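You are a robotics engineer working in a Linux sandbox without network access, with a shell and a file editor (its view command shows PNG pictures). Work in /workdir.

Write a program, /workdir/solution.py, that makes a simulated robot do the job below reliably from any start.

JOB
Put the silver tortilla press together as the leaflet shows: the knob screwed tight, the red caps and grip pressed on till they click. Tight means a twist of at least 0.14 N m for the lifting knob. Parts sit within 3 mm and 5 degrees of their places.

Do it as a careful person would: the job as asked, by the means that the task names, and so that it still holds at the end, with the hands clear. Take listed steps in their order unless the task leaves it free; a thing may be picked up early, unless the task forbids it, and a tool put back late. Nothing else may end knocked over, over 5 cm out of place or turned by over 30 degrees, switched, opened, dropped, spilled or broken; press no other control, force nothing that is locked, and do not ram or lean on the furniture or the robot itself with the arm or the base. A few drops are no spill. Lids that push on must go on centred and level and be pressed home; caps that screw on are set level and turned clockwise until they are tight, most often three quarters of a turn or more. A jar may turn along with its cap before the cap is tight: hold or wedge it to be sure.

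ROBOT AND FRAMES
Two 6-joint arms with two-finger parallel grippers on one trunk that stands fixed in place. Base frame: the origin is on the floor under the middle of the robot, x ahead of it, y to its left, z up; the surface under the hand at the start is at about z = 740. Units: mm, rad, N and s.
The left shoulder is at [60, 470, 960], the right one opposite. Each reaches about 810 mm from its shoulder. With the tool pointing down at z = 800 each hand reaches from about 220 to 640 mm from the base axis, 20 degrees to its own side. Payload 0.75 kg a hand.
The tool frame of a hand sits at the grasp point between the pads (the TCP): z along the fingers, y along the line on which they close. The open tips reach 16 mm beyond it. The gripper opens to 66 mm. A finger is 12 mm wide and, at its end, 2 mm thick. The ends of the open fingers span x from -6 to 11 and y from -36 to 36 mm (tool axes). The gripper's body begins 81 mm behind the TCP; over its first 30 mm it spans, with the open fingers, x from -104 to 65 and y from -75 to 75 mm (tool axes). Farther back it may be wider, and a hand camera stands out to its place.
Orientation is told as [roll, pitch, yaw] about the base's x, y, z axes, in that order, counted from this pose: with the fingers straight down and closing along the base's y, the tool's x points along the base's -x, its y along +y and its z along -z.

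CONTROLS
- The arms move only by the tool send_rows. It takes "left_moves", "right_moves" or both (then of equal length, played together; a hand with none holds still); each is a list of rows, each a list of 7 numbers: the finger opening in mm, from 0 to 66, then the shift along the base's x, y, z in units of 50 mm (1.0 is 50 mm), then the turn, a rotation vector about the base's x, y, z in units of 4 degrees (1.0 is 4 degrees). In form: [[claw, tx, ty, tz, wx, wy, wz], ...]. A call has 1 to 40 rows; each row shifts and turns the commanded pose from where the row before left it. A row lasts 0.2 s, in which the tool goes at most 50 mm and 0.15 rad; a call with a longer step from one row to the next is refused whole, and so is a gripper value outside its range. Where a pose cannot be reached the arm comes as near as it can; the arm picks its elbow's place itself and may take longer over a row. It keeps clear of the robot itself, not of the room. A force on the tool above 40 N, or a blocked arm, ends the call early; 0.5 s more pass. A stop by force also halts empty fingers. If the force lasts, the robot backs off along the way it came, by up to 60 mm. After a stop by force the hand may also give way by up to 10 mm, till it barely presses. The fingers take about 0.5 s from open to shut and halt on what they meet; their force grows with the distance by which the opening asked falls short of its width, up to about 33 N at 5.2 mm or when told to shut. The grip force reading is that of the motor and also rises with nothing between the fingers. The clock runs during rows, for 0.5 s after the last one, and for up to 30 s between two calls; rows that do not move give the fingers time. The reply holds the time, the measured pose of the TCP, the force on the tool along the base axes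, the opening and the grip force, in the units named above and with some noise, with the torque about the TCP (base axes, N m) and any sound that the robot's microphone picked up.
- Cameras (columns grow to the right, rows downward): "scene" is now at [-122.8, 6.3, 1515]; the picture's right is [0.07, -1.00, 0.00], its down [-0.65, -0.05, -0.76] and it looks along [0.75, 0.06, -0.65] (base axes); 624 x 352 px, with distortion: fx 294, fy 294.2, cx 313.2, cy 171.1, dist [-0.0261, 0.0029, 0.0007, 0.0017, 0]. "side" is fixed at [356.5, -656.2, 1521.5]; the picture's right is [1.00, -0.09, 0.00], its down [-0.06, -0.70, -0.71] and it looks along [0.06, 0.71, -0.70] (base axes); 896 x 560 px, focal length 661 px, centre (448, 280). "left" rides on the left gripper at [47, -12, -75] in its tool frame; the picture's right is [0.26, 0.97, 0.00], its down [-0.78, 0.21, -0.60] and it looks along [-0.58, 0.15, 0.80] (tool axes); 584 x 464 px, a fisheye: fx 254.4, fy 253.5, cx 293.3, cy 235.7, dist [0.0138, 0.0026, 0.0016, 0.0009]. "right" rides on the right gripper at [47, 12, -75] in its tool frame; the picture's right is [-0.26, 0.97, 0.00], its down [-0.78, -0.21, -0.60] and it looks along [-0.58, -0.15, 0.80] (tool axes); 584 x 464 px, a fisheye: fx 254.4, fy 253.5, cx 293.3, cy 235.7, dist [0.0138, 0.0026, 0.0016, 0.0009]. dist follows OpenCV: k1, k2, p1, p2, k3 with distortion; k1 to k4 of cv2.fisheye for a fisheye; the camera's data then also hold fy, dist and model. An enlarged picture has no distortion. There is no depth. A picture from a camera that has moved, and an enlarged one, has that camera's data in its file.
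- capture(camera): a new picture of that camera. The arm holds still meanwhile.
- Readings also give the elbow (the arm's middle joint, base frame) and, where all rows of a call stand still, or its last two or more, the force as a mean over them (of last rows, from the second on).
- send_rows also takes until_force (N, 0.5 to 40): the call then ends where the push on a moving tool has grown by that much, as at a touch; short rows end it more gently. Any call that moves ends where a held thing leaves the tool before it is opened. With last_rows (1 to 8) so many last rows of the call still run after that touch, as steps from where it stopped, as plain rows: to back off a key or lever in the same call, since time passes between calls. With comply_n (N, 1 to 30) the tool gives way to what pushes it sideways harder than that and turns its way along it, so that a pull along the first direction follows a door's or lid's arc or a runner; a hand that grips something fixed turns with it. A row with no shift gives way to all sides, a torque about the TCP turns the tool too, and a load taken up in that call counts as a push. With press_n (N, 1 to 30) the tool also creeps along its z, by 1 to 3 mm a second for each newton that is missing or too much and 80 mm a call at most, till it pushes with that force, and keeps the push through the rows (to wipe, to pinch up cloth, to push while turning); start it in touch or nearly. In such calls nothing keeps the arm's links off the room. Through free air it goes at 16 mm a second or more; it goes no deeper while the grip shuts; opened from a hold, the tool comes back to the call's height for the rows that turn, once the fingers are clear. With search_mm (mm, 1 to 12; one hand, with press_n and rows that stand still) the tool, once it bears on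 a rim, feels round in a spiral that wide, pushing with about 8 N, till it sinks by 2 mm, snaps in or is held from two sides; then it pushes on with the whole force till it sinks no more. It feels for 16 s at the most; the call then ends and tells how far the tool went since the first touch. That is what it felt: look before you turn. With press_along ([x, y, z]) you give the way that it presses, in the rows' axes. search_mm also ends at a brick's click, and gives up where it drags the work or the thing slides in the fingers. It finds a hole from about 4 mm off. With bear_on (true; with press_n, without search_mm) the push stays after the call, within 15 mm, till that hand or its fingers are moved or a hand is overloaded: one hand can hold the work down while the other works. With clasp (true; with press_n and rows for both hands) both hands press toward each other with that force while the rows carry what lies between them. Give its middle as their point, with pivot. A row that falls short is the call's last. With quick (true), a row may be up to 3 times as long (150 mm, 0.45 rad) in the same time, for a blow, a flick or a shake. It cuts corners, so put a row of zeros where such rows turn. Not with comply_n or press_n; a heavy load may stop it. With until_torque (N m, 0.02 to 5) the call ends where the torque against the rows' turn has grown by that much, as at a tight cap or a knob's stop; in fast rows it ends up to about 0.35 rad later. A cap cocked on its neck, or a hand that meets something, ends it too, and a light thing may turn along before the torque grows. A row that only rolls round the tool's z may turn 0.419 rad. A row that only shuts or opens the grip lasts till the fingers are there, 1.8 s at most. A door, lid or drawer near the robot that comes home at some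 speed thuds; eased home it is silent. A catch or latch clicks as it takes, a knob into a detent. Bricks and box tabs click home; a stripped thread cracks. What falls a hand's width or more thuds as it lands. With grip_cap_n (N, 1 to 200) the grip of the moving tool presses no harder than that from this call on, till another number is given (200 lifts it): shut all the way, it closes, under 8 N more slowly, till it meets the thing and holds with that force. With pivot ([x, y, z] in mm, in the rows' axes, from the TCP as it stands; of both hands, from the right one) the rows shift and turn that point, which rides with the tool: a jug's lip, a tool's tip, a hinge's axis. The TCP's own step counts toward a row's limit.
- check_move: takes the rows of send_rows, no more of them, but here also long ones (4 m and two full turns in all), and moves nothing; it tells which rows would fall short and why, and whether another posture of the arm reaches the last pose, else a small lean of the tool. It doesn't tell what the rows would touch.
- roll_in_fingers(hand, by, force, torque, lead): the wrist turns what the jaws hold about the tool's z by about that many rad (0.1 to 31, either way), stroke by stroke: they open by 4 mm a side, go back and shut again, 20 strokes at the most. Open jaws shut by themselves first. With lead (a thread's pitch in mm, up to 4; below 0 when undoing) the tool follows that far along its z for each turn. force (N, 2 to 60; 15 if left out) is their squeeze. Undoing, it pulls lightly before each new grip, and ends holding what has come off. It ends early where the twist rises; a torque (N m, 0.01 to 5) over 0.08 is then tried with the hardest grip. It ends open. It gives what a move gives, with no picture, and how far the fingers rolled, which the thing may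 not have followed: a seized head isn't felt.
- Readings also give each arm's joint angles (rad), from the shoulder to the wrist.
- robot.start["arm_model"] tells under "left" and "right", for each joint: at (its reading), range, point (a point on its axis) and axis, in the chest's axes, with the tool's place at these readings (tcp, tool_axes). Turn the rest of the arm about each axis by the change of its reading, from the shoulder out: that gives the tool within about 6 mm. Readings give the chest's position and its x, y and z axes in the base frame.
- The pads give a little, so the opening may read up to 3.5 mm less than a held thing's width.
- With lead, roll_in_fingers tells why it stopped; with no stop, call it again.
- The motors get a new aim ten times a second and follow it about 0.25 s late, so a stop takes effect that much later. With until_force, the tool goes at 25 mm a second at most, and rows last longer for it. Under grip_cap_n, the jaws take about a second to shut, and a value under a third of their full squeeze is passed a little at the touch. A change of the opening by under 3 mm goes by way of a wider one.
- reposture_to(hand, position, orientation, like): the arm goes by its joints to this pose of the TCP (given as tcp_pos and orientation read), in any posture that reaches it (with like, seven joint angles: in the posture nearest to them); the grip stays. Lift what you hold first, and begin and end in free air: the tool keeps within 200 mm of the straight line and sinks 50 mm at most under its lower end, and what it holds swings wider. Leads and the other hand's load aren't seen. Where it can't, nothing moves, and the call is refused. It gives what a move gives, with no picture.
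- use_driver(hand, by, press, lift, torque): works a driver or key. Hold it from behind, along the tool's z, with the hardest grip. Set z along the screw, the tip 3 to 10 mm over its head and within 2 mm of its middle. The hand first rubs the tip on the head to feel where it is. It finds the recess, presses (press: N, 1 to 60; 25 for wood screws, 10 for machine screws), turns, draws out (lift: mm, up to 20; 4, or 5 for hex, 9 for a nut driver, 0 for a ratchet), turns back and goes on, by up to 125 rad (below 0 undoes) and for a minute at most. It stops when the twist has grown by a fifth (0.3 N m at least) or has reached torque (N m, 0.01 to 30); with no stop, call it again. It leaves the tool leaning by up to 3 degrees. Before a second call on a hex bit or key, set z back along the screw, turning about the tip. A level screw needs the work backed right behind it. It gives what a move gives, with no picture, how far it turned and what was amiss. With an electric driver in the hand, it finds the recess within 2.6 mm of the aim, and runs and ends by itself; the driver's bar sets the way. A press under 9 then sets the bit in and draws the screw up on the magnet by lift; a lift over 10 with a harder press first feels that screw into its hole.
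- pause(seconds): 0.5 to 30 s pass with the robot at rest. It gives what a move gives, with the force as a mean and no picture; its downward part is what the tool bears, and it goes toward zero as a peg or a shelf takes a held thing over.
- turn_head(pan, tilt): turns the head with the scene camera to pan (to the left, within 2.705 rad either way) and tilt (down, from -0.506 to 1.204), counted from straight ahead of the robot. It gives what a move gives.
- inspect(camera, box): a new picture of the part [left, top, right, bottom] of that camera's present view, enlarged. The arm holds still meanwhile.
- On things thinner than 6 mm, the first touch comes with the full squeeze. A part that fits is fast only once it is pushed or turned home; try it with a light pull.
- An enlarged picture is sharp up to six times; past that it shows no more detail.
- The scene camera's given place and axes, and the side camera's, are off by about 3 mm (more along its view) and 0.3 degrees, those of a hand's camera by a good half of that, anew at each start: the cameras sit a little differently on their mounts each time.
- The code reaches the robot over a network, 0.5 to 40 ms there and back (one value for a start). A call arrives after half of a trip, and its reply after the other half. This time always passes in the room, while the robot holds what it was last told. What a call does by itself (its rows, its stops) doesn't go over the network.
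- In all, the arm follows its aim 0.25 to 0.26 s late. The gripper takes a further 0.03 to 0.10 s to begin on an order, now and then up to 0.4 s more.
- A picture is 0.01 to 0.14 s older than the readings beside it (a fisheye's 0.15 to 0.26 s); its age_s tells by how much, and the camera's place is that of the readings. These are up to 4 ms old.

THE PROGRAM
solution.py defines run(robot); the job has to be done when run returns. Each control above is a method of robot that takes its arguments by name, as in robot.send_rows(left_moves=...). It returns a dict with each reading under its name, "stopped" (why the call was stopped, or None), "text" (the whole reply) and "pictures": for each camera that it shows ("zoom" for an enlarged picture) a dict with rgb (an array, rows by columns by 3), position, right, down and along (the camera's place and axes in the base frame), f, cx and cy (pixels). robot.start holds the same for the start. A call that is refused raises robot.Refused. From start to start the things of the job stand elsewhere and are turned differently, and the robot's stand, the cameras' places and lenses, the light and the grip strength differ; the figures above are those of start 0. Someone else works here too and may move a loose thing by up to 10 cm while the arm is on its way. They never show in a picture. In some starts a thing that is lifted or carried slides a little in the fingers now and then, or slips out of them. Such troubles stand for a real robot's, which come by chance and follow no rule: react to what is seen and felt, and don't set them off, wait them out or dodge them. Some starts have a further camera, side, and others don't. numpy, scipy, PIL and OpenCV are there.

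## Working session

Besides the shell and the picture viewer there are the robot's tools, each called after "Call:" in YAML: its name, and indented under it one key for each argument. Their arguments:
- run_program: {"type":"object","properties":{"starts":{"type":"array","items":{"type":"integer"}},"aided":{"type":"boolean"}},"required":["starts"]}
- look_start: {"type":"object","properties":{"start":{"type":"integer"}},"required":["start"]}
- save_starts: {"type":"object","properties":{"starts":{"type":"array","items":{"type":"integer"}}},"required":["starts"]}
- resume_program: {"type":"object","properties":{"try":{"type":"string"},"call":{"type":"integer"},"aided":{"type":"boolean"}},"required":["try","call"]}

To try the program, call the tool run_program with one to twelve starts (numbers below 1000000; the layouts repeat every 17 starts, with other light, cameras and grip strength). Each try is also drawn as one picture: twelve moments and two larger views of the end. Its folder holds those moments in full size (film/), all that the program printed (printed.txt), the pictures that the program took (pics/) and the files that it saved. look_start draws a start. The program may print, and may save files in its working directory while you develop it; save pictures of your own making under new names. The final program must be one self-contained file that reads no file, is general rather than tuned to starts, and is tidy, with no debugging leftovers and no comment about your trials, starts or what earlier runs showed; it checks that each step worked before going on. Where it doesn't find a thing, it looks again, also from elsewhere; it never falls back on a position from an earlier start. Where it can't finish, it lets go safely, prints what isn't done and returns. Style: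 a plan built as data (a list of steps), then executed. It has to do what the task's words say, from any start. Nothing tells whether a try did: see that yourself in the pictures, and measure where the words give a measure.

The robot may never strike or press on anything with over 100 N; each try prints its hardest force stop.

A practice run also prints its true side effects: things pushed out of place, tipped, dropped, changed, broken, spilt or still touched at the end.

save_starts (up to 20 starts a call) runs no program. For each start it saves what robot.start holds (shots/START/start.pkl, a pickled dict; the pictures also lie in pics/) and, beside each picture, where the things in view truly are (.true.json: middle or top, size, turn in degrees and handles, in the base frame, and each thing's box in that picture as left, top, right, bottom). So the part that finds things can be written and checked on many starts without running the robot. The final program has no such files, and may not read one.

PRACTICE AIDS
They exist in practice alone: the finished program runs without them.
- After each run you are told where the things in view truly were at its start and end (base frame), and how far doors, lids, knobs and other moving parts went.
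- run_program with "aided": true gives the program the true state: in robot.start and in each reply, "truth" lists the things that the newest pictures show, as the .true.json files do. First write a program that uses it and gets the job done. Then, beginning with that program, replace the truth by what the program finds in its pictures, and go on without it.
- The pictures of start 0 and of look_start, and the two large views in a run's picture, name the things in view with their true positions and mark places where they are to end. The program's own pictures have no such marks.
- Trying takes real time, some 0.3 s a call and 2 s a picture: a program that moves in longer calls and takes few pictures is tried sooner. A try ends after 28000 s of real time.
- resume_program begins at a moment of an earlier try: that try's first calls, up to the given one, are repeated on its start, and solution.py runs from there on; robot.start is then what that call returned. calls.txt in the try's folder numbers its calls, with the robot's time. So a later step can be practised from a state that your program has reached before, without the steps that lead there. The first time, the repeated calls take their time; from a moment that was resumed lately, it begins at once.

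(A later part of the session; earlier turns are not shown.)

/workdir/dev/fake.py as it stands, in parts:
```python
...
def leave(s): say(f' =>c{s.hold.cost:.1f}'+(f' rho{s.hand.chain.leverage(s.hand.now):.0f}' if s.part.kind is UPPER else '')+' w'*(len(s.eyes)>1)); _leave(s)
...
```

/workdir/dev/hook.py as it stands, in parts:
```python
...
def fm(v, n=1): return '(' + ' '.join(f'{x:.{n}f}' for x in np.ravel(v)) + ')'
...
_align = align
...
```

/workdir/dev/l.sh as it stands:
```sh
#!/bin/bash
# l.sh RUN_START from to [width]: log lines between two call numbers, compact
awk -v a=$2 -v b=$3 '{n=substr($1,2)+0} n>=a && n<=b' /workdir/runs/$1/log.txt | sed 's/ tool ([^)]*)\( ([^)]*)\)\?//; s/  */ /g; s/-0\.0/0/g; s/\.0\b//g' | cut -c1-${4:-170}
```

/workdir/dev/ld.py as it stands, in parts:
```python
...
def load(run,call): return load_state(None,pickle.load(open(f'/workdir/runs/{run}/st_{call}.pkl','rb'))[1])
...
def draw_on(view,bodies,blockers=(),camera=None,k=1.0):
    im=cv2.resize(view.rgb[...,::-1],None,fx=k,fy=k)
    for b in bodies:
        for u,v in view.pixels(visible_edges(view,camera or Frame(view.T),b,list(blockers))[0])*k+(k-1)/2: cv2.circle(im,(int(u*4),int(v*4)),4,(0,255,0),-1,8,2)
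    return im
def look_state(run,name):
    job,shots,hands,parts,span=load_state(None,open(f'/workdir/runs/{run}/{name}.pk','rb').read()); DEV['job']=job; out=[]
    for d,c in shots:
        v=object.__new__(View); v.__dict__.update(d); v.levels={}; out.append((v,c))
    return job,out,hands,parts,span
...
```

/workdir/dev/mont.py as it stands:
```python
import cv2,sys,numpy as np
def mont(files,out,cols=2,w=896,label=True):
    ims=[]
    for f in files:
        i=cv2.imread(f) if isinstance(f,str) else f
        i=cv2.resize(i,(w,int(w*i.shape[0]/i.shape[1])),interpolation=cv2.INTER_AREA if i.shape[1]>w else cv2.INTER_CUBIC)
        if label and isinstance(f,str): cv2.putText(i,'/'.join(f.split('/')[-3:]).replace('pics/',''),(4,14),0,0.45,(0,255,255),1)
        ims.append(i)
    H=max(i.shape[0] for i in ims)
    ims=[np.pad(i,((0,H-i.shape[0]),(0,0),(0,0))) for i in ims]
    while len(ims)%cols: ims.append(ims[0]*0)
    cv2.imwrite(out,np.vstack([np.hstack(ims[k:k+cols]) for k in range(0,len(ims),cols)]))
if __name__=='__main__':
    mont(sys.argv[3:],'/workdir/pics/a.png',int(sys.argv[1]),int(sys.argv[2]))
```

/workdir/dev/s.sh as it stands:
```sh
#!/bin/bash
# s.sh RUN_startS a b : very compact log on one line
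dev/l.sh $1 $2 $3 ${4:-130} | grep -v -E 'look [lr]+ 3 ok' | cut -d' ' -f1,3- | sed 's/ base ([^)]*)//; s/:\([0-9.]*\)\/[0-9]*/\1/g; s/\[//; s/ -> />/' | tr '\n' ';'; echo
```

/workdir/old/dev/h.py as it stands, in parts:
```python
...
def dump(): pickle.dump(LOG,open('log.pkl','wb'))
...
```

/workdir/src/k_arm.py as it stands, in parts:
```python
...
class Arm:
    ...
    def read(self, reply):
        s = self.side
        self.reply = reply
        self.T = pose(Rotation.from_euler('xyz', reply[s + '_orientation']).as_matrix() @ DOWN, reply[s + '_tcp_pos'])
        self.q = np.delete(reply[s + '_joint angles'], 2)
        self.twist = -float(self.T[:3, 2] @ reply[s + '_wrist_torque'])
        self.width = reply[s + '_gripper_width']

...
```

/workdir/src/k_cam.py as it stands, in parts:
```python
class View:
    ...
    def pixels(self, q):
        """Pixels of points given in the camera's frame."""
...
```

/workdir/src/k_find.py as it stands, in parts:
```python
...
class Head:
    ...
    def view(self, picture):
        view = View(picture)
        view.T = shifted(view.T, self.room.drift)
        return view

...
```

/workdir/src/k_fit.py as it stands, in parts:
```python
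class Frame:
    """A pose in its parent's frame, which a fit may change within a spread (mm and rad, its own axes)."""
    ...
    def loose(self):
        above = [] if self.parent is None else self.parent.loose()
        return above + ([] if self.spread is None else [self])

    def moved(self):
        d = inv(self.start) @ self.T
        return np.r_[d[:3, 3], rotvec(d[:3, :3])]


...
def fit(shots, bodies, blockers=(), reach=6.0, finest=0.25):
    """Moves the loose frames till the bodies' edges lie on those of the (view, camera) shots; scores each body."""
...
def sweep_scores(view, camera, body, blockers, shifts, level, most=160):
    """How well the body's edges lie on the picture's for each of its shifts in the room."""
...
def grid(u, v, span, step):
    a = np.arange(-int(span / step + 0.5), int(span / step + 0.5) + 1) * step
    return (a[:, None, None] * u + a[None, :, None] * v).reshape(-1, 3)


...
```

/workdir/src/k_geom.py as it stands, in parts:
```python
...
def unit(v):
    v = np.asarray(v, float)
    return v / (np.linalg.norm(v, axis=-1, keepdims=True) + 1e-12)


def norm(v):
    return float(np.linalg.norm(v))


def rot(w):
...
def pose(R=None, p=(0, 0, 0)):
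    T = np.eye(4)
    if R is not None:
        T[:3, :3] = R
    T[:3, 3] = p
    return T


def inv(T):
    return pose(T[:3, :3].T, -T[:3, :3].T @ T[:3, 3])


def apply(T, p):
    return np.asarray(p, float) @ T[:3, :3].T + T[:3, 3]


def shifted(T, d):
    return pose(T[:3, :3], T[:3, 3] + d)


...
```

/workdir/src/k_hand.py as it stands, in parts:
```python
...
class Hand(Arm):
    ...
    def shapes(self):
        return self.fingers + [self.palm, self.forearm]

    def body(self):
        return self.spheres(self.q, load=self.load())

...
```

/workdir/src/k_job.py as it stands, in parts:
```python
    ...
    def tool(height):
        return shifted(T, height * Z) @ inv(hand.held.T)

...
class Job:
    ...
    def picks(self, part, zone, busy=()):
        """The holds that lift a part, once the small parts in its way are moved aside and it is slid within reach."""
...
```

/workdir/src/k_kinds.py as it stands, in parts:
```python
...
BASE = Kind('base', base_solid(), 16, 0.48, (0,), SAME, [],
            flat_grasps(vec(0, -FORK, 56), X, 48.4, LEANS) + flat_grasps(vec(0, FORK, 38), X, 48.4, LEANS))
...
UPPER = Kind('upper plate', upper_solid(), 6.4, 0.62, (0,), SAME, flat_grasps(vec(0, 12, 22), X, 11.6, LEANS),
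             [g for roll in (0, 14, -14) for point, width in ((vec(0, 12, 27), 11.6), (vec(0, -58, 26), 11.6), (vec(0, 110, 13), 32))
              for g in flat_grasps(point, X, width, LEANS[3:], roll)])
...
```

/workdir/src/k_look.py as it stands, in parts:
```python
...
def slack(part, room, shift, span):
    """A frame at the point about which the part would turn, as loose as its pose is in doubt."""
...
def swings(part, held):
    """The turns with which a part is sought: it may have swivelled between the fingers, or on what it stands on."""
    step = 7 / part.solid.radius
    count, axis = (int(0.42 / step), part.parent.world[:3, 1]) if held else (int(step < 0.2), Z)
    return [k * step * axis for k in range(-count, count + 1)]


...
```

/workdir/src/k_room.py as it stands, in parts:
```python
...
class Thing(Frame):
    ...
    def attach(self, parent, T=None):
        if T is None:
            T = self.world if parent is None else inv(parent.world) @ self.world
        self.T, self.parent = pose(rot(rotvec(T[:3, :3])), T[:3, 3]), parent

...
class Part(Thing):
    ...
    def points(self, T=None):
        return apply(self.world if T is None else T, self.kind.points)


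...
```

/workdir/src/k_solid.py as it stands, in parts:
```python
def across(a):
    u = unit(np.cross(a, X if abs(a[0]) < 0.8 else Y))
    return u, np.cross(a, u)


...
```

```bash
cd /workdir && dev/s.sh 043_start0 868 905 190; python3 dev/mont.py 1 1500 runs/043_start0/ov/0908.jpg runs/043_start0/ov/0944.jpg
```

```text
868 look l 32 ok base0.57 upper0.63 lower0.63 lever0.67 pin0.85 pin0.71 knob0.00 cap0.70 cap0.54 (-6.4 0.1 -3) ;875 pinched w13.2 off (-0.4 0.5 -0.1 -0.2 0.1 -0.1);878 look rl 32 ok base0.54 upper0.44 lower0.59 lever0.41 pin0.73 pin0.74 grip0.73 knob0.00 cap0.80 cap0.85 (0.6 0.6 1.1) (-1.9 -2.9 9.2) ;878 error (-5.5 -5.8 52.2) mid (-4.4 -5.1 52.2);880 steer (0 0 41.5)>(-1.1 -1.2 41.2);883 error (0.2 -2.5 40.4) mid (0.3 -2.7 40.4);888 steer (0 0 38.5)>(-1 -1.9 39.7);889 push (0 0 29.7)>(1.8 -2.5 33.6);890 push (0 0 23.6)>(4.2 -5 32.5);893 error (3.9 -0.1 34.2) mid (6.4 -1.1 34.1);898 steer (0 0 38.2)>(-0.9 -2 38.4);899 push (0 0 28.4)>(2.6 -1.5 35.1);902 error (2.7 -1.3 34.7) mid (4.8 -2.8 34.6);904 steer (2.6 0 38.5)>(2.5 -0.1 38);905 push (2.6 0 28)>(4.7 -1.9 35.7);
```

View /workdir/pics/a.png

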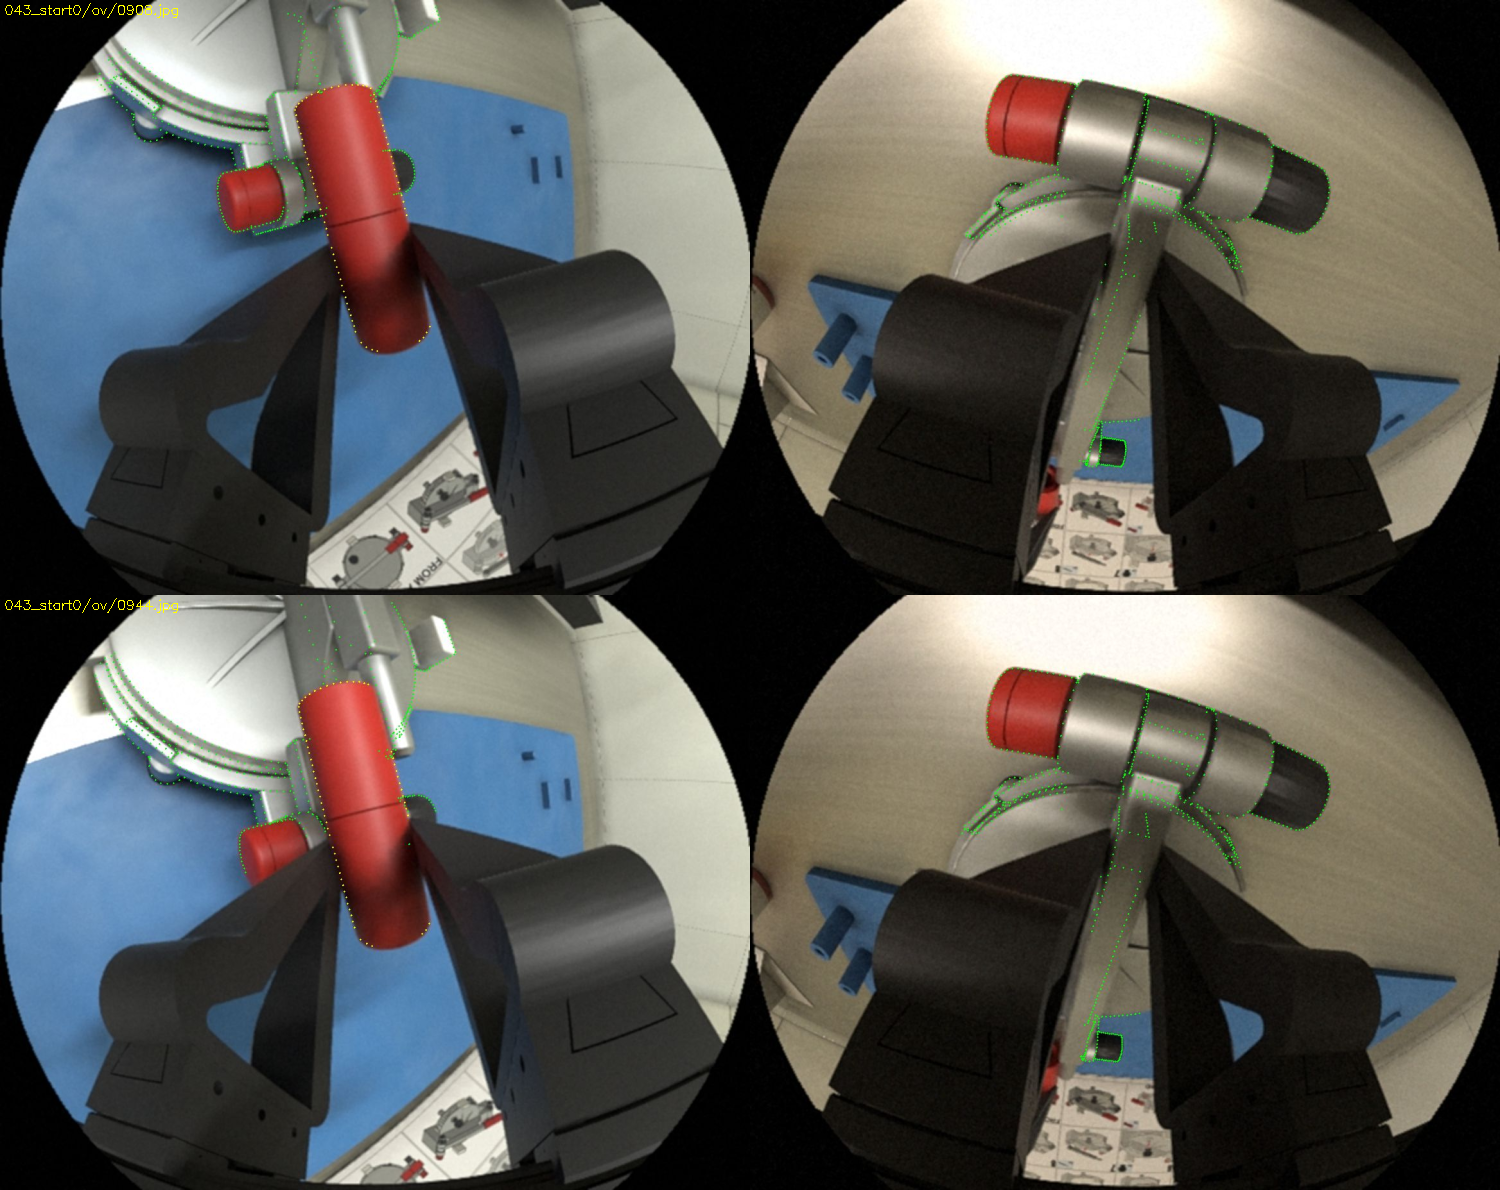

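```bash
cd /workdir && dev/s.sh 043_start6 686 760 150; python3 - <<'P'
import cv2,numpy as np,glob
fs=sorted(glob.glob('/workdir/runs/043_start6/ov/*.jpg'))
print([f[-8:-4] for f in fs if 686<int(f[-8:-4])<760])
P
python3 - <<'P'
import cv2,numpy as np
r='/workdir/runs/043_start6/ov/'
a=[cv2.imread(r+n+'.jpg') for n in ('0702','0749','0707','0756')]
im=np.hstack([a[0][:,100:1000],a[1][:,100:1000]]); im2=np.hstack([a[2][:,100:1000],a[3][:,100:1000]])
cv2.imwrite('/workdir/pics/a.png',cv2.resize(np.vstack([im[:750],im2[:750]]),None,fx=0.75,fy=0.75,interpolation=cv2.INTER_AREA))
P
```

```text
689 look r 32 ok lever0.52 (-1.7 2.3 -3.2) ;689 take right lever (334,-218,751 y31 t1) s-15 c0.8;692 look r 32 ok lever0.56 (4.8 1.6 0.7) ;699 pinched w13.4 off (0.5 0.9 -0.1 0.1 -0.2 0.1);707 look rl 32 FAIL base0.62 upper0.51 lower0.56 lever0.34 pin0.00 knob0.50 cap0.69 (0 0 0) (0 0 0) slip(-0;707 TROUBLE the lever is not where it should be @ lay bring come_in look look;708 put (497,-362,751 y90 t1);720 look r 32 ok lever0.61 (-0.5 -0.4 -1.3) ;728 survey base(425,-55,747 y90 t7) lever(500,-359,751 y92 t1) pin(500,-296,752 y-22 t1) grip(305,280,740 y-30 t1) cap(543,-374,740 y25 t0;728 take right lever (500,-359,751 y92 t1) s-15 c2.7;731 look r 32 ok lever0.53 (-12.8 0 2.1) ;737 ! send_rows stopped: stopped in row 2 (right hand): the force on the tool passed its limit at 41 N (the readings are from after the st;739 ! send_rows stopped: stopped in row 2 (right hand): the force on the tool passed its limit at 42 N (the readings are from after the st;741 ! send_rows stopped: stopped in row 2 (right hand): the force on the tool passed its limit at 40 N (the readings are from after the st;743 ! send_rows stopped: stopped in row 2 (right hand): the force on the tool passed its limit at 41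 N (the readings are from after the st;744 pinched w13.2 off (-0.4 0.7 -5.7 -0.3 -0.6 1.1);756 look rl 32 ok base0.65 upper0.53 lower0.68 lever0.62 pin0.00 knob0.49 cap0.71 (16.2 0.9 0.5) (0.5 8.6 -;756 error (6 -9.3 60.8) mid (8.1 -9.4 58);756 TROUBLE the lever has slid too far in the fingers @ lay bring come_in;757 put (496,-362,751 y90 t1);
['0689', '0692', '0696', '0702', '0707', '0712', '0720', '0731', '0735', '0749', '0756']
```

View /workdir/pics/a.png

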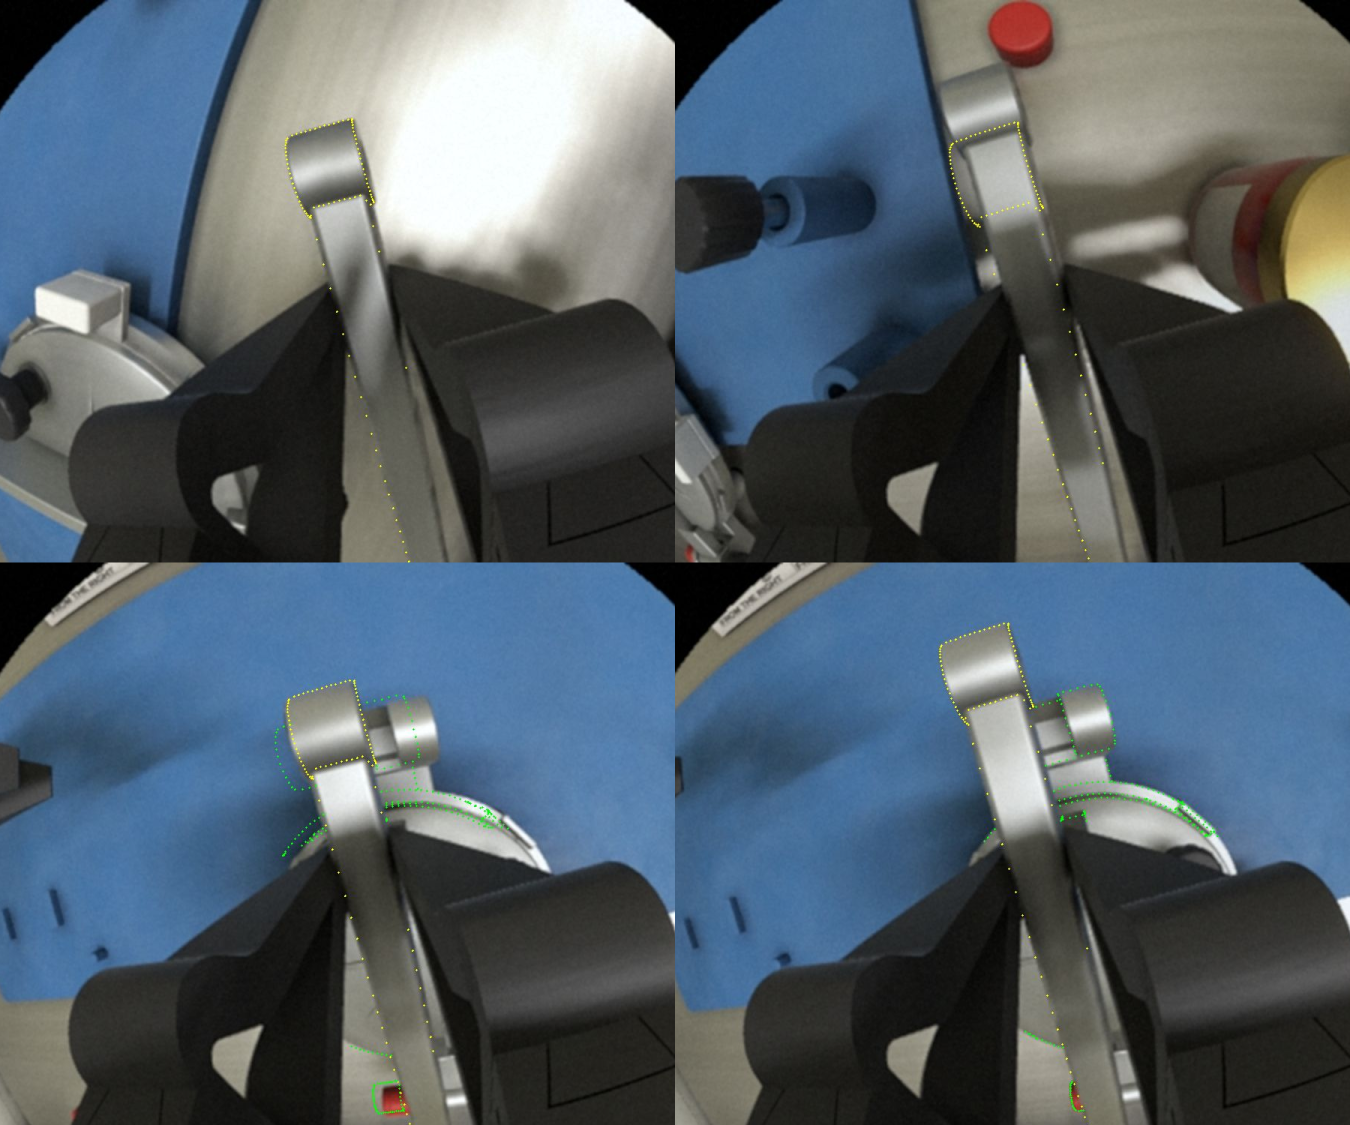

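```bash
cd /workdir && cat > dev/lk.py <<'P'
"""lk.py RUN NAME...: replays saved looks, prints seeks, draws the result"""
exec(open('/workdir/dev/ld.py').read())
ims=[]
_seek=seek; _fit=fit; last={}
def seek(view,camera,body,*a):
    m=_seek(view,camera,body,*a)
    if m is not None: print(f'  {body.name[:5]} {m.body.score:.2f}/{m.count:.0f}',fm(apply(inv(body.world)@m.body.world,body.solid.centre)-body.solid.centre,0),end=';')
    return m
_track=track
def track(shots,bodies,blockers,*a):
    ms=_track(shots,bodies,blockers,*a)
    print('\n ',[f'{m.body.name[:5]}{m.hits/m.count:.2f}/{m.count:.0f}' for m in ms if m.count>8],[fm(f.moved()*(1,1,1,57,57,57)) for f in [h.tool for h in hands]+parts[0].loose()[-1:]])
    last['im']=[draw_on(v,bodies,bodies+blockers,c,1.5)[:600,100:780] for v,c in shots]
    return ms
for a in sys.argv[1:]:
    run,nm=a.split('/'); run='043_start'+run if run.isdigit() else run
    job,shots,hands,parts,span=look_state(run,'lk_'+nm); print(a,_align(shots,hands,parts,span)); ims+=last.pop('im',[])
while len(ims)%2: ims.append(ims[0]*0)
cv2.imwrite('/workdir/pics/a.png',np.vstack([np.hstack(ims[k:k+2]) for k in range(0,len(ims),2)]))
P
ls runs/043_start6/lk_7* | tr '\n' ' '; python3 dev/lk.py 6/707_32 6/731_32
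```

```text
runs/043_start6/lk_707_32.pk runs/043_start6/lk_735_3.pk runs/043_start6/lk_749_3.pk runs/043_start6/lk_756_32.pk runs/043_start6/lk_799_3.pk   lever 0.69/109 (-0 1 -2);  base 0.51/82 (-7 7 -2);  upper 0.49/13 (1 14 -9);  lower 0.32/10 (-16 27 -4);  base 0.65/298 (11 -0 -0);  upper 0.54/214 (9 2 -2);  lower 0.64/120 (11 -0 -0);  lever 0.29/159 (34 2 -6);
  ['base0.54/81', 'upper0.23/23', 'lower0.06/22', 'lever0.61/113', 'cap0.74/38', 'base0.65/320', 'upper0.55/220', 'lower0.66/129', 'lever0.15/150', 'knob0.52/76'] ['(4.6 -7.0 -2.7 0.5 1.1 -0.3)', '(0.7 -3.4 6.7 0.8 -0.3 -0.3)', '(-0.6 -0.3 -0.0 0.2 2.7 -0.2)']
6/707_32 FalseTraceback (most recent call last):
  File "/workdir/dev/lk.py", line 17, in <module>
    job,shots,hands,parts,span=look_state(run,'lk_'+nm); print(a,_align(shots,hands,parts,span)); ims+=last.pop('im',[])
                               ~~~~~~~~~~^^^^^^^^^^^^^^
  File "<string>", line 23, in look_state
FileNotFoundError: [Errno 2] No such file or directory: '/workdir/runs/043_start6/lk_731_32.pk'
```

```bash
cd /workdir && python3 dev/lk.py 6/707_32 >/dev/null; python3 - <<'P'
import cv2,numpy as np
r='/workdir/runs/043_start6/ov/'
a=[cv2.resize(cv2.imread(r+n+'.jpg'),None,fx=.75,fy=.75,interpolation=cv2.INTER_AREA)[:600,100:780] for n in ('0731','0735')]
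cv2.imwrite('/workdir/pics/a.png',np.vstack([cv2.imread('/workdir/pics/a.png'),np.hstack(a)]))
P
```

```text
(no output)
```

View /workdir/pics/a.png

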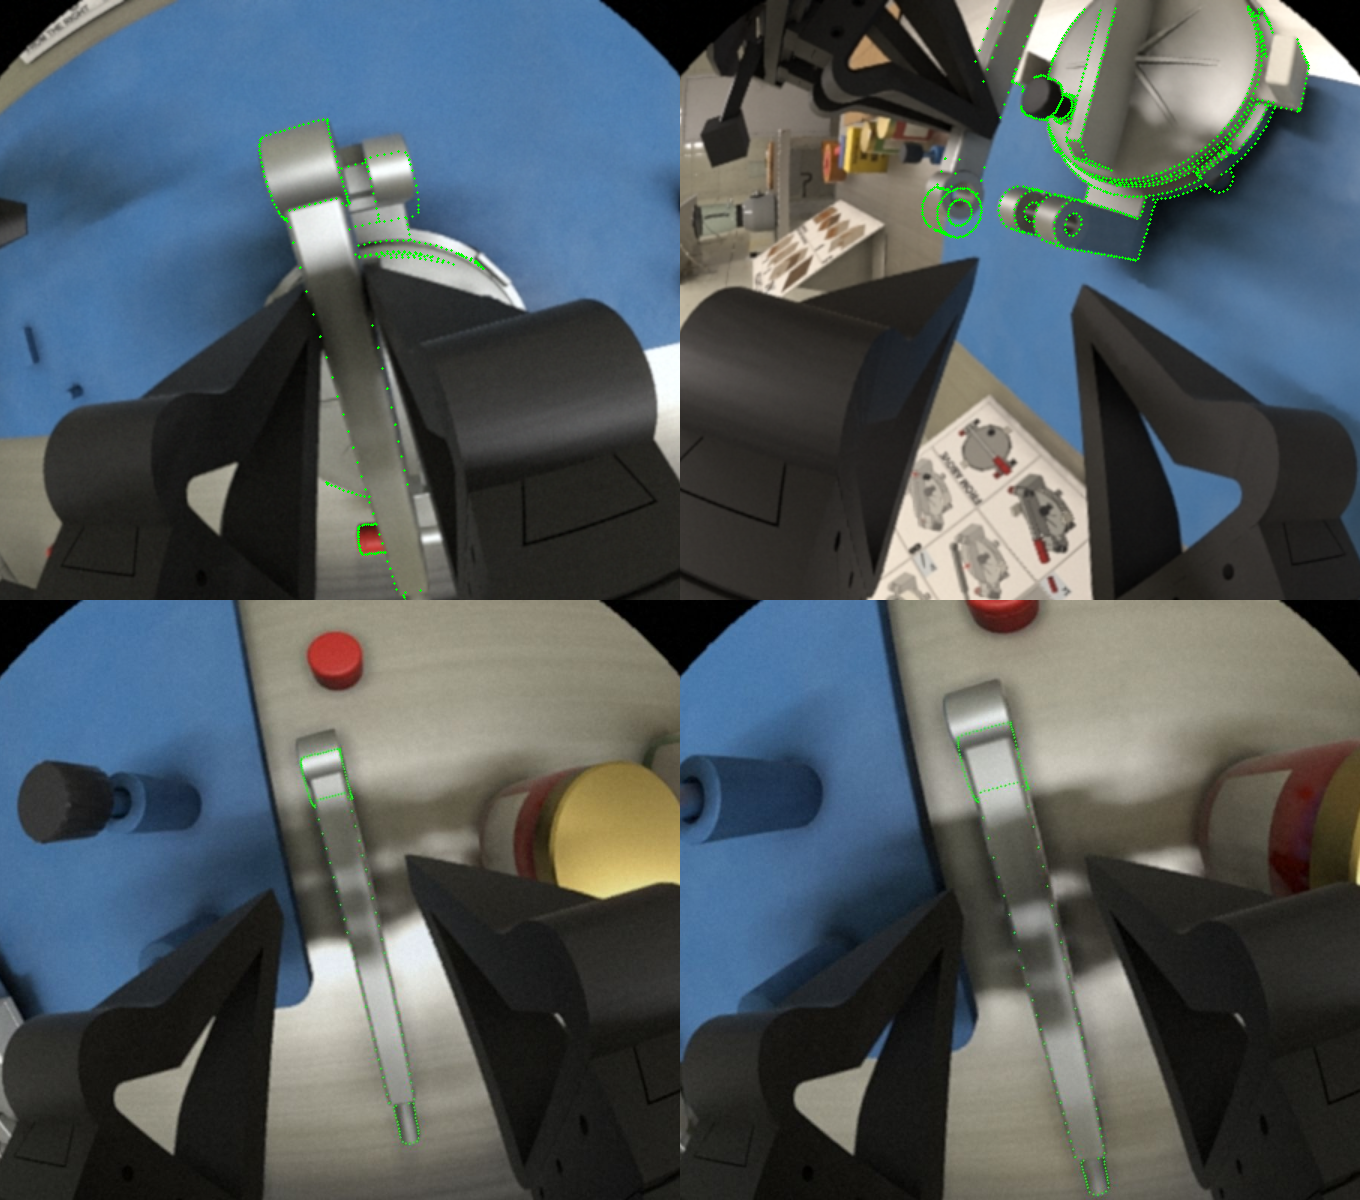

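```bash
cd /workdir && sed -n 45,92p src/k_cam.py; cat dev/bench.py; ls runs/043_*/lk_*_32.pk | wc -l; ls runs/043_*/lk_*.pk | wc -l; nproc
```

```text
    def pixels(self, q):
        """Pixels of points given in the camera's frame."""
        if self.model == 'fisheye':
            r = np.hypot(q[..., 0], q[..., 1]) + 1e-9
            t = np.arctan2(r, q[..., 2])
            k, t2 = self.dist, t * t
            xy = q[..., :2] * (t * (1 + t2 * (k[0] + t2 * (k[1] + t2 * (k[2] + t2 * k[3])))) / r)[..., None]
        else:
            xy = q[..., :2] / np.maximum(q[..., 2:], 1e-3)
            if self.model:
                k1, k2, p1, p2, k3 = self.dist
                x, y = xy[..., 0], xy[..., 1]
                r2 = np.minimum(x * x + y * y, 4.0)
                g = 1 + r2 * (k1 + r2 * (k2 + r2 * k3))
                xy = np.stack([x * g + 2 * p1 * x * y + p2 * (r2 + 2 * x * x),
                               y * g + p1 * (r2 + 2 * y * y) + 2 * p2 * x * y], -1)
        return xy * self.f + self.c

    def project(self, p):
        return self.pixels(apply(inv(self.T), p))

    def rays(self, uv):
        xy = (np.asarray(uv, float) - self.c) / self.f
        if self.model == 'fisheye':
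            td = np.linalg.norm(xy, axis=-1, keepdims=True) + 1e-9
            k, t = self.dist, td
            for _ in range(6):
                t2 = t * t
                t = td / (1 + t2 * (k[0] + t2 * (k[1] + t2 * (k[2] + t2 * k[3]))))
            q = np.concatenate([xy / td * np.sin(t), np.cos(t)], -1)
        else:
            q = np.concatenate([xy, np.ones(xy.shape[:-1] + (1,))], -1)
            for _ in range(6 if self.model else 0):
                q[..., :2] += xy - (self.pixels(q) - self.c) / self.f
        return unit(q) @ self.T[:3, :3].T

    def on_level(self, uv, z):
        d = self.rays(uv)
        return self.T[:3, 3] + d * ((z - self.T[2, 3]) / d[..., 2])[..., None]

    def inside(self, uv, margin=0):
        lit = self.model != 'fisheye' or np.linalg.norm(uv - self.c, axis=-1) < self.width / 2 - 6 - margin
        return lit & (uv >= margin).all(-1) & (uv <= vec(self.width, self.height) - 1 - margin).all(-1)

    def sample(self, image, uv):
        uv = uv.astype(np.float32)
        return cv2.remap(image, uv[..., 0], uv[..., 1], cv2.INTER_LINEAR, borderMode=cv2.BORDER_REPLICATE)
"""bench.py VARIANTFILE run... : re-fits saved wide looks, plain and perturbed"""
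exec(open('/workdir/dev/ld.py').read())
import glob
if os.path.exists(sys.argv[1]): exec(open(sys.argv[1]).read())
res={}
for run in sys.argv[2:]:
    for f in sorted(glob.glob(f'/workdir/runs/{run}/lk_*_32.pk')):
        nm=f.split('/')[-1][:-3]; out=[]
        for k in range(2):
            job,shots,hands,parts,span=look_state(run,nm); rng=np.random.default_rng(int(nm.split('_')[1]))
            if k:
                for h in hands:
                    h.tool.T=h.tool.T@pose(rot(rng.normal(size=3)*0.02),rng.normal(size=3)*3)
                    if h.held is not None: h.held.T=pose(None,PINCH)@pose(rot(Y*rng.normal()*0.12),rng.normal(size=3)*(4,0,2))@pose(None,-PINCH)@h.held.T
            ok=_align(shots,hands,parts,span)
            out.append((ok,min(p.score/p.kind.score for p in parts),apply(inv(hands[0].now)@parts[0].world,np.zeros(3)),apply(inv(hands[0].now)@parts[-1].world,np.zeros(3))))
        res[run,nm]=out
a=list(res.values())
print(sys.argv[1],len(a),'ok',[sum(o[k][0] for o in a) for k in (0,1)],'score',[round(np.mean([o[k][1] for o in a]),3) for k in (0,1)],
      'diff',np.percentile([max(norm(o[0][j]-o[1][j]) for j in (2,3)) for o in a if o[0][0]],(50,75,90,100)))
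print(' '.join(f'{r[9:]}/{n[3:-3]}:{o[0][1]:.2f},{o[1][1]:.2f}' for (r,n),o in res.items() if min(o[0][1],o[1][1])<0.75))
129
251
2
```

```bash
cd /workdir && sed -n 1,44p src/k_cam.py; cat src/k_arm.py
```

```text
class View:
    """A picture with its camera: projects points of the base frame and casts rays."""

    def __init__(self, pic):
        self.rgb = pic['rgb']
        self.height, self.width = self.rgb.shape[:2]
        u, _, vt = np.linalg.svd(np.column_stack([pic['right'], pic['down'], pic['along']]))
        self.T = pose(u @ vt, pic['position'])
        self.f = vec(pic['f'], pic.get('fy', pic['f']))
        self.c = vec(pic['cx'], pic['cy']) - 0.5
        self.model = pic.get('model') if pic.get('dist') is not None else None
        self.dist = np.array(pic['dist'], float) if self.model else None
        self.levels = {}

    def level(self, n, tone='any'):
        """The picture halved n times, as colours with the dark tones spread or as the strength of one tone."""
        if (n, tone) not in self.levels:
            if n:
                image = cv2.pyrDown(self.level(n - 1, tone))
            elif tone == 'red':
                c = self.level(0)
                image = 1.5 * np.clip(c[..., 0] - np.maximum(c[..., 1], c[..., 2]), 0, 90)
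            elif tone == 'dark':
                image = -1.5 * self.level(0).max(-1)
            else:
                image = 16 * np.sqrt(cv2.GaussianBlur(self.rgb.astype(np.float32), (0, 0), 0.8) + 8)
            self.levels[n, tone] = image
        return self.levels[n, tone]

    def edge_maps(self, n, tone):
        """For sixteen directions of an edge's normal, how much each pixel of a level looks like such an edge."""
        if ('edges', n, tone) not in self.levels:
            image = self.level(n, tone)
            gx, gy = (np.atleast_3d(cv2.Sobel(image, -1, k, 1 - k) / 8) for k in (1, 0))
            slopes = [np.cos(a) * gx + np.sin(a) * gy for a in np.arange(16, dtype=np.float32) * np.float32(np.pi / 8)]
            sizes = [np.linalg.norm(g, axis=-1) for g in slopes[:8]]
            maps = []
            for k, slope in enumerate(slopes):
                clean = np.maximum(sizes[k % 8] - 1.2 * sizes[(k + 4) % 8], 0) ** 2
                clean *= tone == 'any' or slope[..., 0] < 0
                edge = clean / (clean + (25.0 if tone == 'any' else 100.0))
                maps.append(cv2.GaussianBlur(edge, (0, 0), 0.8) - 0.8 * cv2.GaussianBlur(edge, (0, 0), 5))
            self.levels['edges', n, tone] = np.array(maps)
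        return self.levels['edges', n, tone]
STIFFNESS = vec(150, 140, 200, 45, 100, 11) * 1e3
BAND = vec(2.5, 18.5, 5.5, 1.5, 2, 1) * 1e-3


class Arm:
    """One arm: keeps the commanded pose, and leads each joint by its friction and by what the tool is to
    exert: a force (N) and a torque about the vertical (wring, N mm)."""

    def __init__(self, robot, side, reply):
        self.robot, self.side, self.chain = robot, side, Chain(side)
        self.claw, self.trim = 66.0, np.zeros(6)
        self.exert, self.wring = np.zeros(3), 0.0
        self.read(reply)
        self.resync()

    def rest(self, q=None):
        """Takes note that the robot aims at the posture, or else about where the arm is, as it does after a stop."""
        self.aim, self.lead, self.heading = (self.q if q is None else q) + self.trim, -self.trim, np.zeros(6)
        self.adrift = q is None

    def band(self, q):
        """How far each joint trails its aim for friction; the shoulder's grows with its load."""
        load = 3.8e-5 * (self.chain.leverage(self.chain.forward(q)) - 450) + 5e-4 * max(self.exert[2], 0)
        return BAND + vec(0, load, 0, 0, 0, 0)

    def read(self, reply):
        s = self.side
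        self.reply = reply
        self.T = pose(Rotation.from_euler('xyz', reply[s + '_orientation']).as_matrix() @ DOWN, reply[s + '_tcp_pos'])
        self.q = np.delete(reply[s + '_joint angles'], 2)
        self.twist = -float(self.T[:3, 2] @ reply[s + '_wrist_torque'])
        self.width = reply[s + '_gripper_width']

    def rows(self, aims):
        """The rows that take the command through the aims."""
        rows, T = [], self.chain.forward(self.aim + self.lead)
        for q in aims:
            self.aim, self.lead = q, np.r_[self.exert, self.wring * Z] @ self.chain.jacobian(q) / STIFFNESS
            N = self.chain.forward(q + self.lead)
            d, w = N[:3, 3] - T[:3, 3], rotvec(N[:3, :3] @ T[:3, :3].T)
            rolls = norm(d) < 0.01 and norm(np.cross(w, N[:3, 2])) < 1e-5
            n = int(max(1, np.ceil(norm(d) / 49), np.ceil(norm(w) / (0.41 if rolls else 0.147))))
            rows += [[float(self.claw), *(d / n / 50).tolist(), *(np.degrees(w) / n / 4).tolist()]] * n
            T = N
        return rows

    def send(self, rows, **options):
        self.read(self.robot.send_rows(**{self.side + '_moves': rows}, **options))
        return self.reply

    def follow(self, path, still=0, touching=False, **options):
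        """Plays a path of postures, one a row; tells whether it ran to its end."""
        if self.adrift and not touching:
            self.resync()
        turned_at, heading, aims = self.q.copy(), self.heading.copy(), []
        q, aim, band = self.q, self.aim, self.band(path[-1])
        for p in path:
            moves = np.abs(p - q) > 0.9e-3
            turned_at = np.where(moves & (np.sign(p - q) != heading), q, turned_at)
            heading = np.where(moves, np.sign(p - q), heading)
            aim = np.where(moves, p + band * heading + self.trim, aim)
            q = np.where(moves, p, q)
            aims.append(aim)
        if not self.play(aims + aims[-1:] * still, **options):
            return False
        if not touching:
            moved = (self.q - turned_at) * heading > 2.2e-3
            lag = aim - self.trim - self.q
            self.trim = np.clip(self.trim + lag - np.where(moved, band * heading, np.clip(lag, -band, band)), -0.06, 0.06)
            heading = np.where(moved | (heading == self.heading), heading, 0)
        self.heading = heading
        return True

    def play(self, aims, **options):
        rows = self.rows(aims)
        for i in range(0, len(rows), 40):
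            reply = self.send(rows[i:i + 40], **options)
            if reply['stopped'] or 'out of reach' in reply['text']:
                self.rest() if reply['stopped'] else self.resync()
                return False
        return True

    def resync(self):
        """Sets the commanded pose to the measured one."""
        s, now, q = self.side, self.reply, self.chain.near(self.T, self.q)
        with suppress(self.robot.Refused):
            self.read(self.robot.reposture_to(hand=s, position=now[s + '_tcp_pos'], orientation=now[s + '_orientation'],
                                              like=now[s + '_joint angles']))
        self.rest(q)

    def line(self, T, step=30.0, turn=0.12, start=None):
        """Postures along the straight way to a pose, or None where the arm cannot follow it."""
        q = self.q if start is None else start
        A = self.chain.forward(q)
        d, w = T[:3, 3] - A[:3, 3], rotvec(T[:3, :3] @ A[:3, :3].T)
        n, path = int(max(1, np.ceil(norm(d) / step), np.ceil(norm(w) / turn))), []
        for k in range(1, n + 1):
            q = self.chain.near(between(A, T, k / n), q)
            if q is None:
                return None
            path.append(q)
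        return path

    def sweep(self, postures, step=42.0, turn=0.135):
        """Postures along the way by the joints through the given ones, eased at both ends."""
        knots = [self.q] + list(postures)
        fine = np.vstack([self.q] + [np.linspace(a, b, 13)[1:] for a, b in zip(knots, knots[1:])])
        poses = [self.chain.forward(q) for q in fine]
        cost = [max(norm(b[:3, 3] - a[:3, 3]) / step, norm(rotvec(b[:3, :3] @ a[:3, :3].T)) / turn,
                    np.abs(p - q).max() / 0.25, 1e-6) for a, b, p, q in zip(poses, poses[1:], fine, fine[1:])]
        s = np.r_[0, np.cumsum(cost)]
        speed = np.r_[0.45, np.ones(max(0, int(np.ceil(s[-1] - 0.9)))), 0.45]
        at = np.cumsum(speed) / speed.sum() * s[-1]
        return list(np.column_stack([np.interp(at, s, fine[:, j]) for j in range(6)]))

    def settle(self, q, within=1.0, point=(0, 0, 0), tries=4):
        """Corrects the posture till a point of the tool is read within so many mm of its place.

        Small errors are made up without the shoulder, which has the most friction."""
        for _ in range(tries):
            J = self.chain.jacobian(q)
            J = np.vstack([J[:3] + np.cross(J[3:].T, self.T[:3, :3] @ point).T, 45 * J[3:]])
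            e = J @ (q - self.q)
            if norm(e) < 1.2 * within:
                break
            step = q - self.q
            if abs(step[1]) < 0.008:
                J[:, 1] = 0
                step = np.linalg.solve(J.T @ J + 150 * np.eye(6), J.T @ e)
            self.follow([self.q + 0.85 * step], still=1)

    def roll(self, angle, step, **options):
        """Turns the last joint alone, clockwise as seen along the tool, to the angle."""
        goal = np.r_[self.aim[:5], self.chain.sign * angle]
        return self.play(np.linspace(self.aim, goal, int(norm(goal - self.aim) / step) + 2)[1:], **options)

    def relax(self):
        """Stops pushing on whatever is touched."""
        self.exert, self.wring = np.zeros(3), 0.0
        self.play([self.q + self.trim] * 2)
        self.heading = np.zeros(6)

    def grip(self, claw, **options):
        self.claw = claw
        if self.send([[float(claw), 0, 0, 0, 0, 0, 0]], **options)['stopped']:
            self.rest()
```

```bash
cd /workdir
python3 - <<'P'
exec(open('/workdir/dev/subs.py').read())
print(open('/workdir/dev/subs.py').read())
P
sed -n 1,60p src/k_room.py | grep -n -A28 'class Part'
```

```text
def sub(f,a,b):
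    f=f if '/' in f else f'/workdir/src/k_{f}.py'
    s=open(f).read(); assert s.count(a)==1,(f,s.count(a),a); open(f,'w').write(s.replace(a,b))
def cut(f,a,b,new):
    """replaces from a up to (not including) b; b None = end of file"""
    f=f if '/' in f else f'/workdir/src/k_{f}.py'
    s=open(f).read(); i=s.index(a); j=len(s) if b is None else s.index(b,i+1); open(f,'w').write(s[:i]+new+s[j:])

56:class Part(Thing):
57-    def __init__(self, kind):
58-        super().__init__(kind.name, kind.solid)
59-        self.kind, self.seat = kind, None
60-        self.found = self.seen_close = self.fast = False
```

```bash
cd /workdir && cat > /tmp/v1.py <<'P'
TRIES=8
def seek(view, camera, body, blockers, span, turns):
    T, eye, pivot = body.world, Frame(camera.world), body.parent.world
    carried, sight = camera.parent in body.loose(), apply(T, body.solid.centre) - eye.T[:3, 3]
    scale = view.f[0] / max(norm(sight), 40)
    level = int(np.clip(np.log2(min(span / 10, body.solid.radius / 7) * scale) + 0.3, 0, 2))
    step = 1.4 * 2 ** level / scale
    if carried:
        shifts = grid(pivot[:3, 0], pivot[:3, 2] / 2, span, step / 1.5)
    else:
        deep = min(span / 2, 0.07 * norm(sight))
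        depths = range(-2, 3) if span > 2.5 * deep else range(-1, 2)
        shifts = np.vstack([grid(*across(unit(sight)), span, step) + k * deep * unit(sight) for k in depths])
    blockers, found = [b for b in blockers if b is not body], []
    for w in turns:
        trial = Frame(pose(rot(w) @ pivot[:3, :3], pivot[:3, 3]) @ body.T, solid=body.solid)
        scores = sweep_scores(view, eye, trial, blockers, shifts, level) - 0.02 * (shifts ** 2).sum(1) / span ** 2 - 0.1 * w @ w
        for _ in range(8):
            i = scores.argmax()
            found.append((scores[i], shifted(trial.T, shifts[i])))
            scores[np.linalg.norm(shifts - shifts[i], axis=1) < 2.5 * step] = -1
    best, tried, fits = None, [], 0
    for _, T in sorted(found, key=lambda x: -x[0]):
        marks = view.pixels(apply(inv(eye.T) @ T, body.kind.points[::8]))
        if any(np.linalg.norm(marks - other, axis=1).mean() < 1.8 * step * scale for other in tried):
            continue
        loose = Frame(T @ inv(body.T), body.parent.spread) if carried else Frame(pose(None, apply(T, body.solid.centre)), (8.0, 0.06))
        for m in fit([(view, eye)], [Frame(inv(loose.T) @ T, parent=loose, solid=body.solid)], blockers, 1.5 * step, 0.4):
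            tried.append(view.pixels(apply(inv(eye.T) @ m.body.world, body.kind.points[::8])))
            if best is None or m.body.score > best.body.score:
                best = m
        tried.append(marks); fits += 1
        if fits == TRIES or best is not None and best.body.score > 1.05 * body.kind.score:
            break
    return best
P
cat > dev/sb.py <<'P'
"""sb.py VARIANT part/n : seek benchmark; per (look, view, body) score of the best match"""
exec(open('/workdir/dev/ld.py').read())
import glob
var=sys.argv[1]
if os.path.exists(var): exec(open(var).read())
files=sorted(glob.glob('/workdir/runs/043_*/lk_*_32.pk'))[::3]
res={}; t=0
for f in files:
    run,nm=f.split('/')[-2:]; job,shots,hands,parts,span=look_state(run,nm[:-3]); room=job.room
    bodies=[p for p in room.parts if any(p.root is q.root for q in parts)]
    for p in bodies: p.attach(slack(p,room,Frame(np.eye(4)),span))
    for h in job.hands: h.tool.start,h.tool.spread=h.tool.T,np.repeat(h.doubt,3)
    bl=[p for p in room.parts if p.found]+job.hands[0].shapes()+job.hands[1].shapes()+[room.sockets]
    for i,(v,c) in enumerate(shots):
        for p in bodies:
            if p in parts or p.kind in (BASE,UPPER):
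                car=c.parent in p.loose(); t0=time.time()
                m=seek(v,c,p,bl,18.0 if car else span,swings(p,car)); t+=time.time()-t0
                if m is not None and m.count>15: res[run[9:],nm[3:-6],i,p.name]=m.body.score
pickle.dump(res,open('/tmp/sb_'+os.path.basename(var)+'.pk','wb')); print(var,len(res),f'mean {np.mean(list(res.values())):.3f} time {t:.0f}')
P
cat > dev/sbc.py <<'P'
import pickle,sys
a,b=(pickle.load(open(f'/tmp/sb_{n}.pk','rb')) for n in sys.argv[1:3])
for s,k in (('better',1),('worse',-1)): print(s,' '.join(f'{x[0]}/{x[1]}.{x[2]}{x[3][:3]}:{a[x]:.2f}>{b[x]:.2f}' for x in a if x in b and k*(b[x]-a[x])>0.06))
print('weak',' '.join(f'{x[0]}/{x[1]}.{x[2]}{x[3][:3]}:{b[x]:.2f}' for x in b if b[x]<0.42))
P
(python3 dev/sb.py none & python3 dev/sb.py /tmp/v1.py; wait); python3 dev/sbc.py none v1.py
```

```text
none 173 mean 0.551 time 36
/tmp/v1.py 175 mean 0.564 time 51
better 0/1085.1upp:0.52>0.61 0/1085.1lev:0.35>0.51 0/992.0lev:0.52>0.59 0/992.1upp:0.50>0.60 0/992.1lev:0.32>0.44 10/460.1pin:0.23>0.64 10/791.1upp:0.37>0.53 11/524.1pin:0.48>0.56 12/281.0bas:0.41>0.51 12/761.0bas:0.48>0.60 2/777.0lev:0.54>0.65 2/908.0bas:0.30>0.38 2/986.0bas:0.38>0.46 3/1043.0bas:0.39>0.53 3/1043.1upp:0.42>0.51 3/318.1pin:0.41>0.65 3/983.1upp:0.42>0.60 5/703.1bas:0.35>0.48 5/794.0lev:0.44>0.60 6/354.1pin:0.45>0.65 6/813.0lev:0.52>0.64
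worse 0/654.1bas:0.52>0.44 0/992.0bas:0.69>0.63 2/777.1lev:0.45>0.36 3/743.0bas:0.46>0.39 6/354.0bas:0.53>0.32 6/354.0pin:0.48>0.40
weak 10/791.1bas:0.39 11/130.0upp:0.39 12/710.1bas:0.36 12/731.0lev:0.40 2/159.0upp:0.25 2/440.0upp:0.33 2/693.1upp:0.39 2/777.1lev:0.36 2/908.0bas:0.38 3/318.0bas:0.41 3/743.0bas:0.39 3/743.0upp:0.38 5/468.0kno:0.27 6/354.0bas:0.32 6/354.0pin:0.40 6/354.1bas:0.40 6/665.0lev:0.40
```

```bash
cd /workdir && sed -e 's/TRIES=8/TRIES=12/; s/< 1.8 \* step/< 1.2 * step/; /tried.append(view.pixels/d' /tmp/v1.py > /tmp/v2.py && sed -e 's/blockers, 1.5 \* step, 0.4/blockers, (1.0 + fits % 2) * step, 0.4/; s/(8.0, 0.06)/(8.0, 0.04)/' /tmp/v2.py > /tmp/v3.py && (python3 dev/sb.py /tmp/v2.py & python3 dev/sb.py /tmp/v3.py; wait); python3 dev/sbc.py v1.py v2.py | head -2;  python3 dev/sbc.py v2.py v3.py | head -2
```

```text
/tmp/v2.py 174 mean 0.574 time 78
/tmp/v3.py 174 mean 0.570 time 79
better 0/1166.0upp:0.48>0.58 0/654.1bas:0.44>0.52 0/992.1lev:0.44>0.50 11/130.0upp:0.39>0.58 11/524.0upp:0.42>0.54 2/777.1lev:0.36>0.43 3/318.0upp:0.44>0.51 3/743.0bas:0.39>0.46 3/743.0upp:0.38>0.55 3/743.1upp:0.44>0.54 6/354.0bas:0.32>0.51 6/354.0pin:0.40>0.48 6/665.0lev:0.40>0.50
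worse 12/281.0bas:0.51>0.44
better 2/986.0lev:0.47>0.54 3/609.0bas:0.56>0.63 3/743.1upp:0.54>0.62
worse 0/992.1lev:0.50>0.40 10/460.0upp:0.62>0.54 11/775.0upp:0.72>0.61 12/761.0bas:0.60>0.53 2/440.1pin:0.64>0.54 3/318.0upp:0.51>0.44 3/318.1pin:0.65>0.58
```

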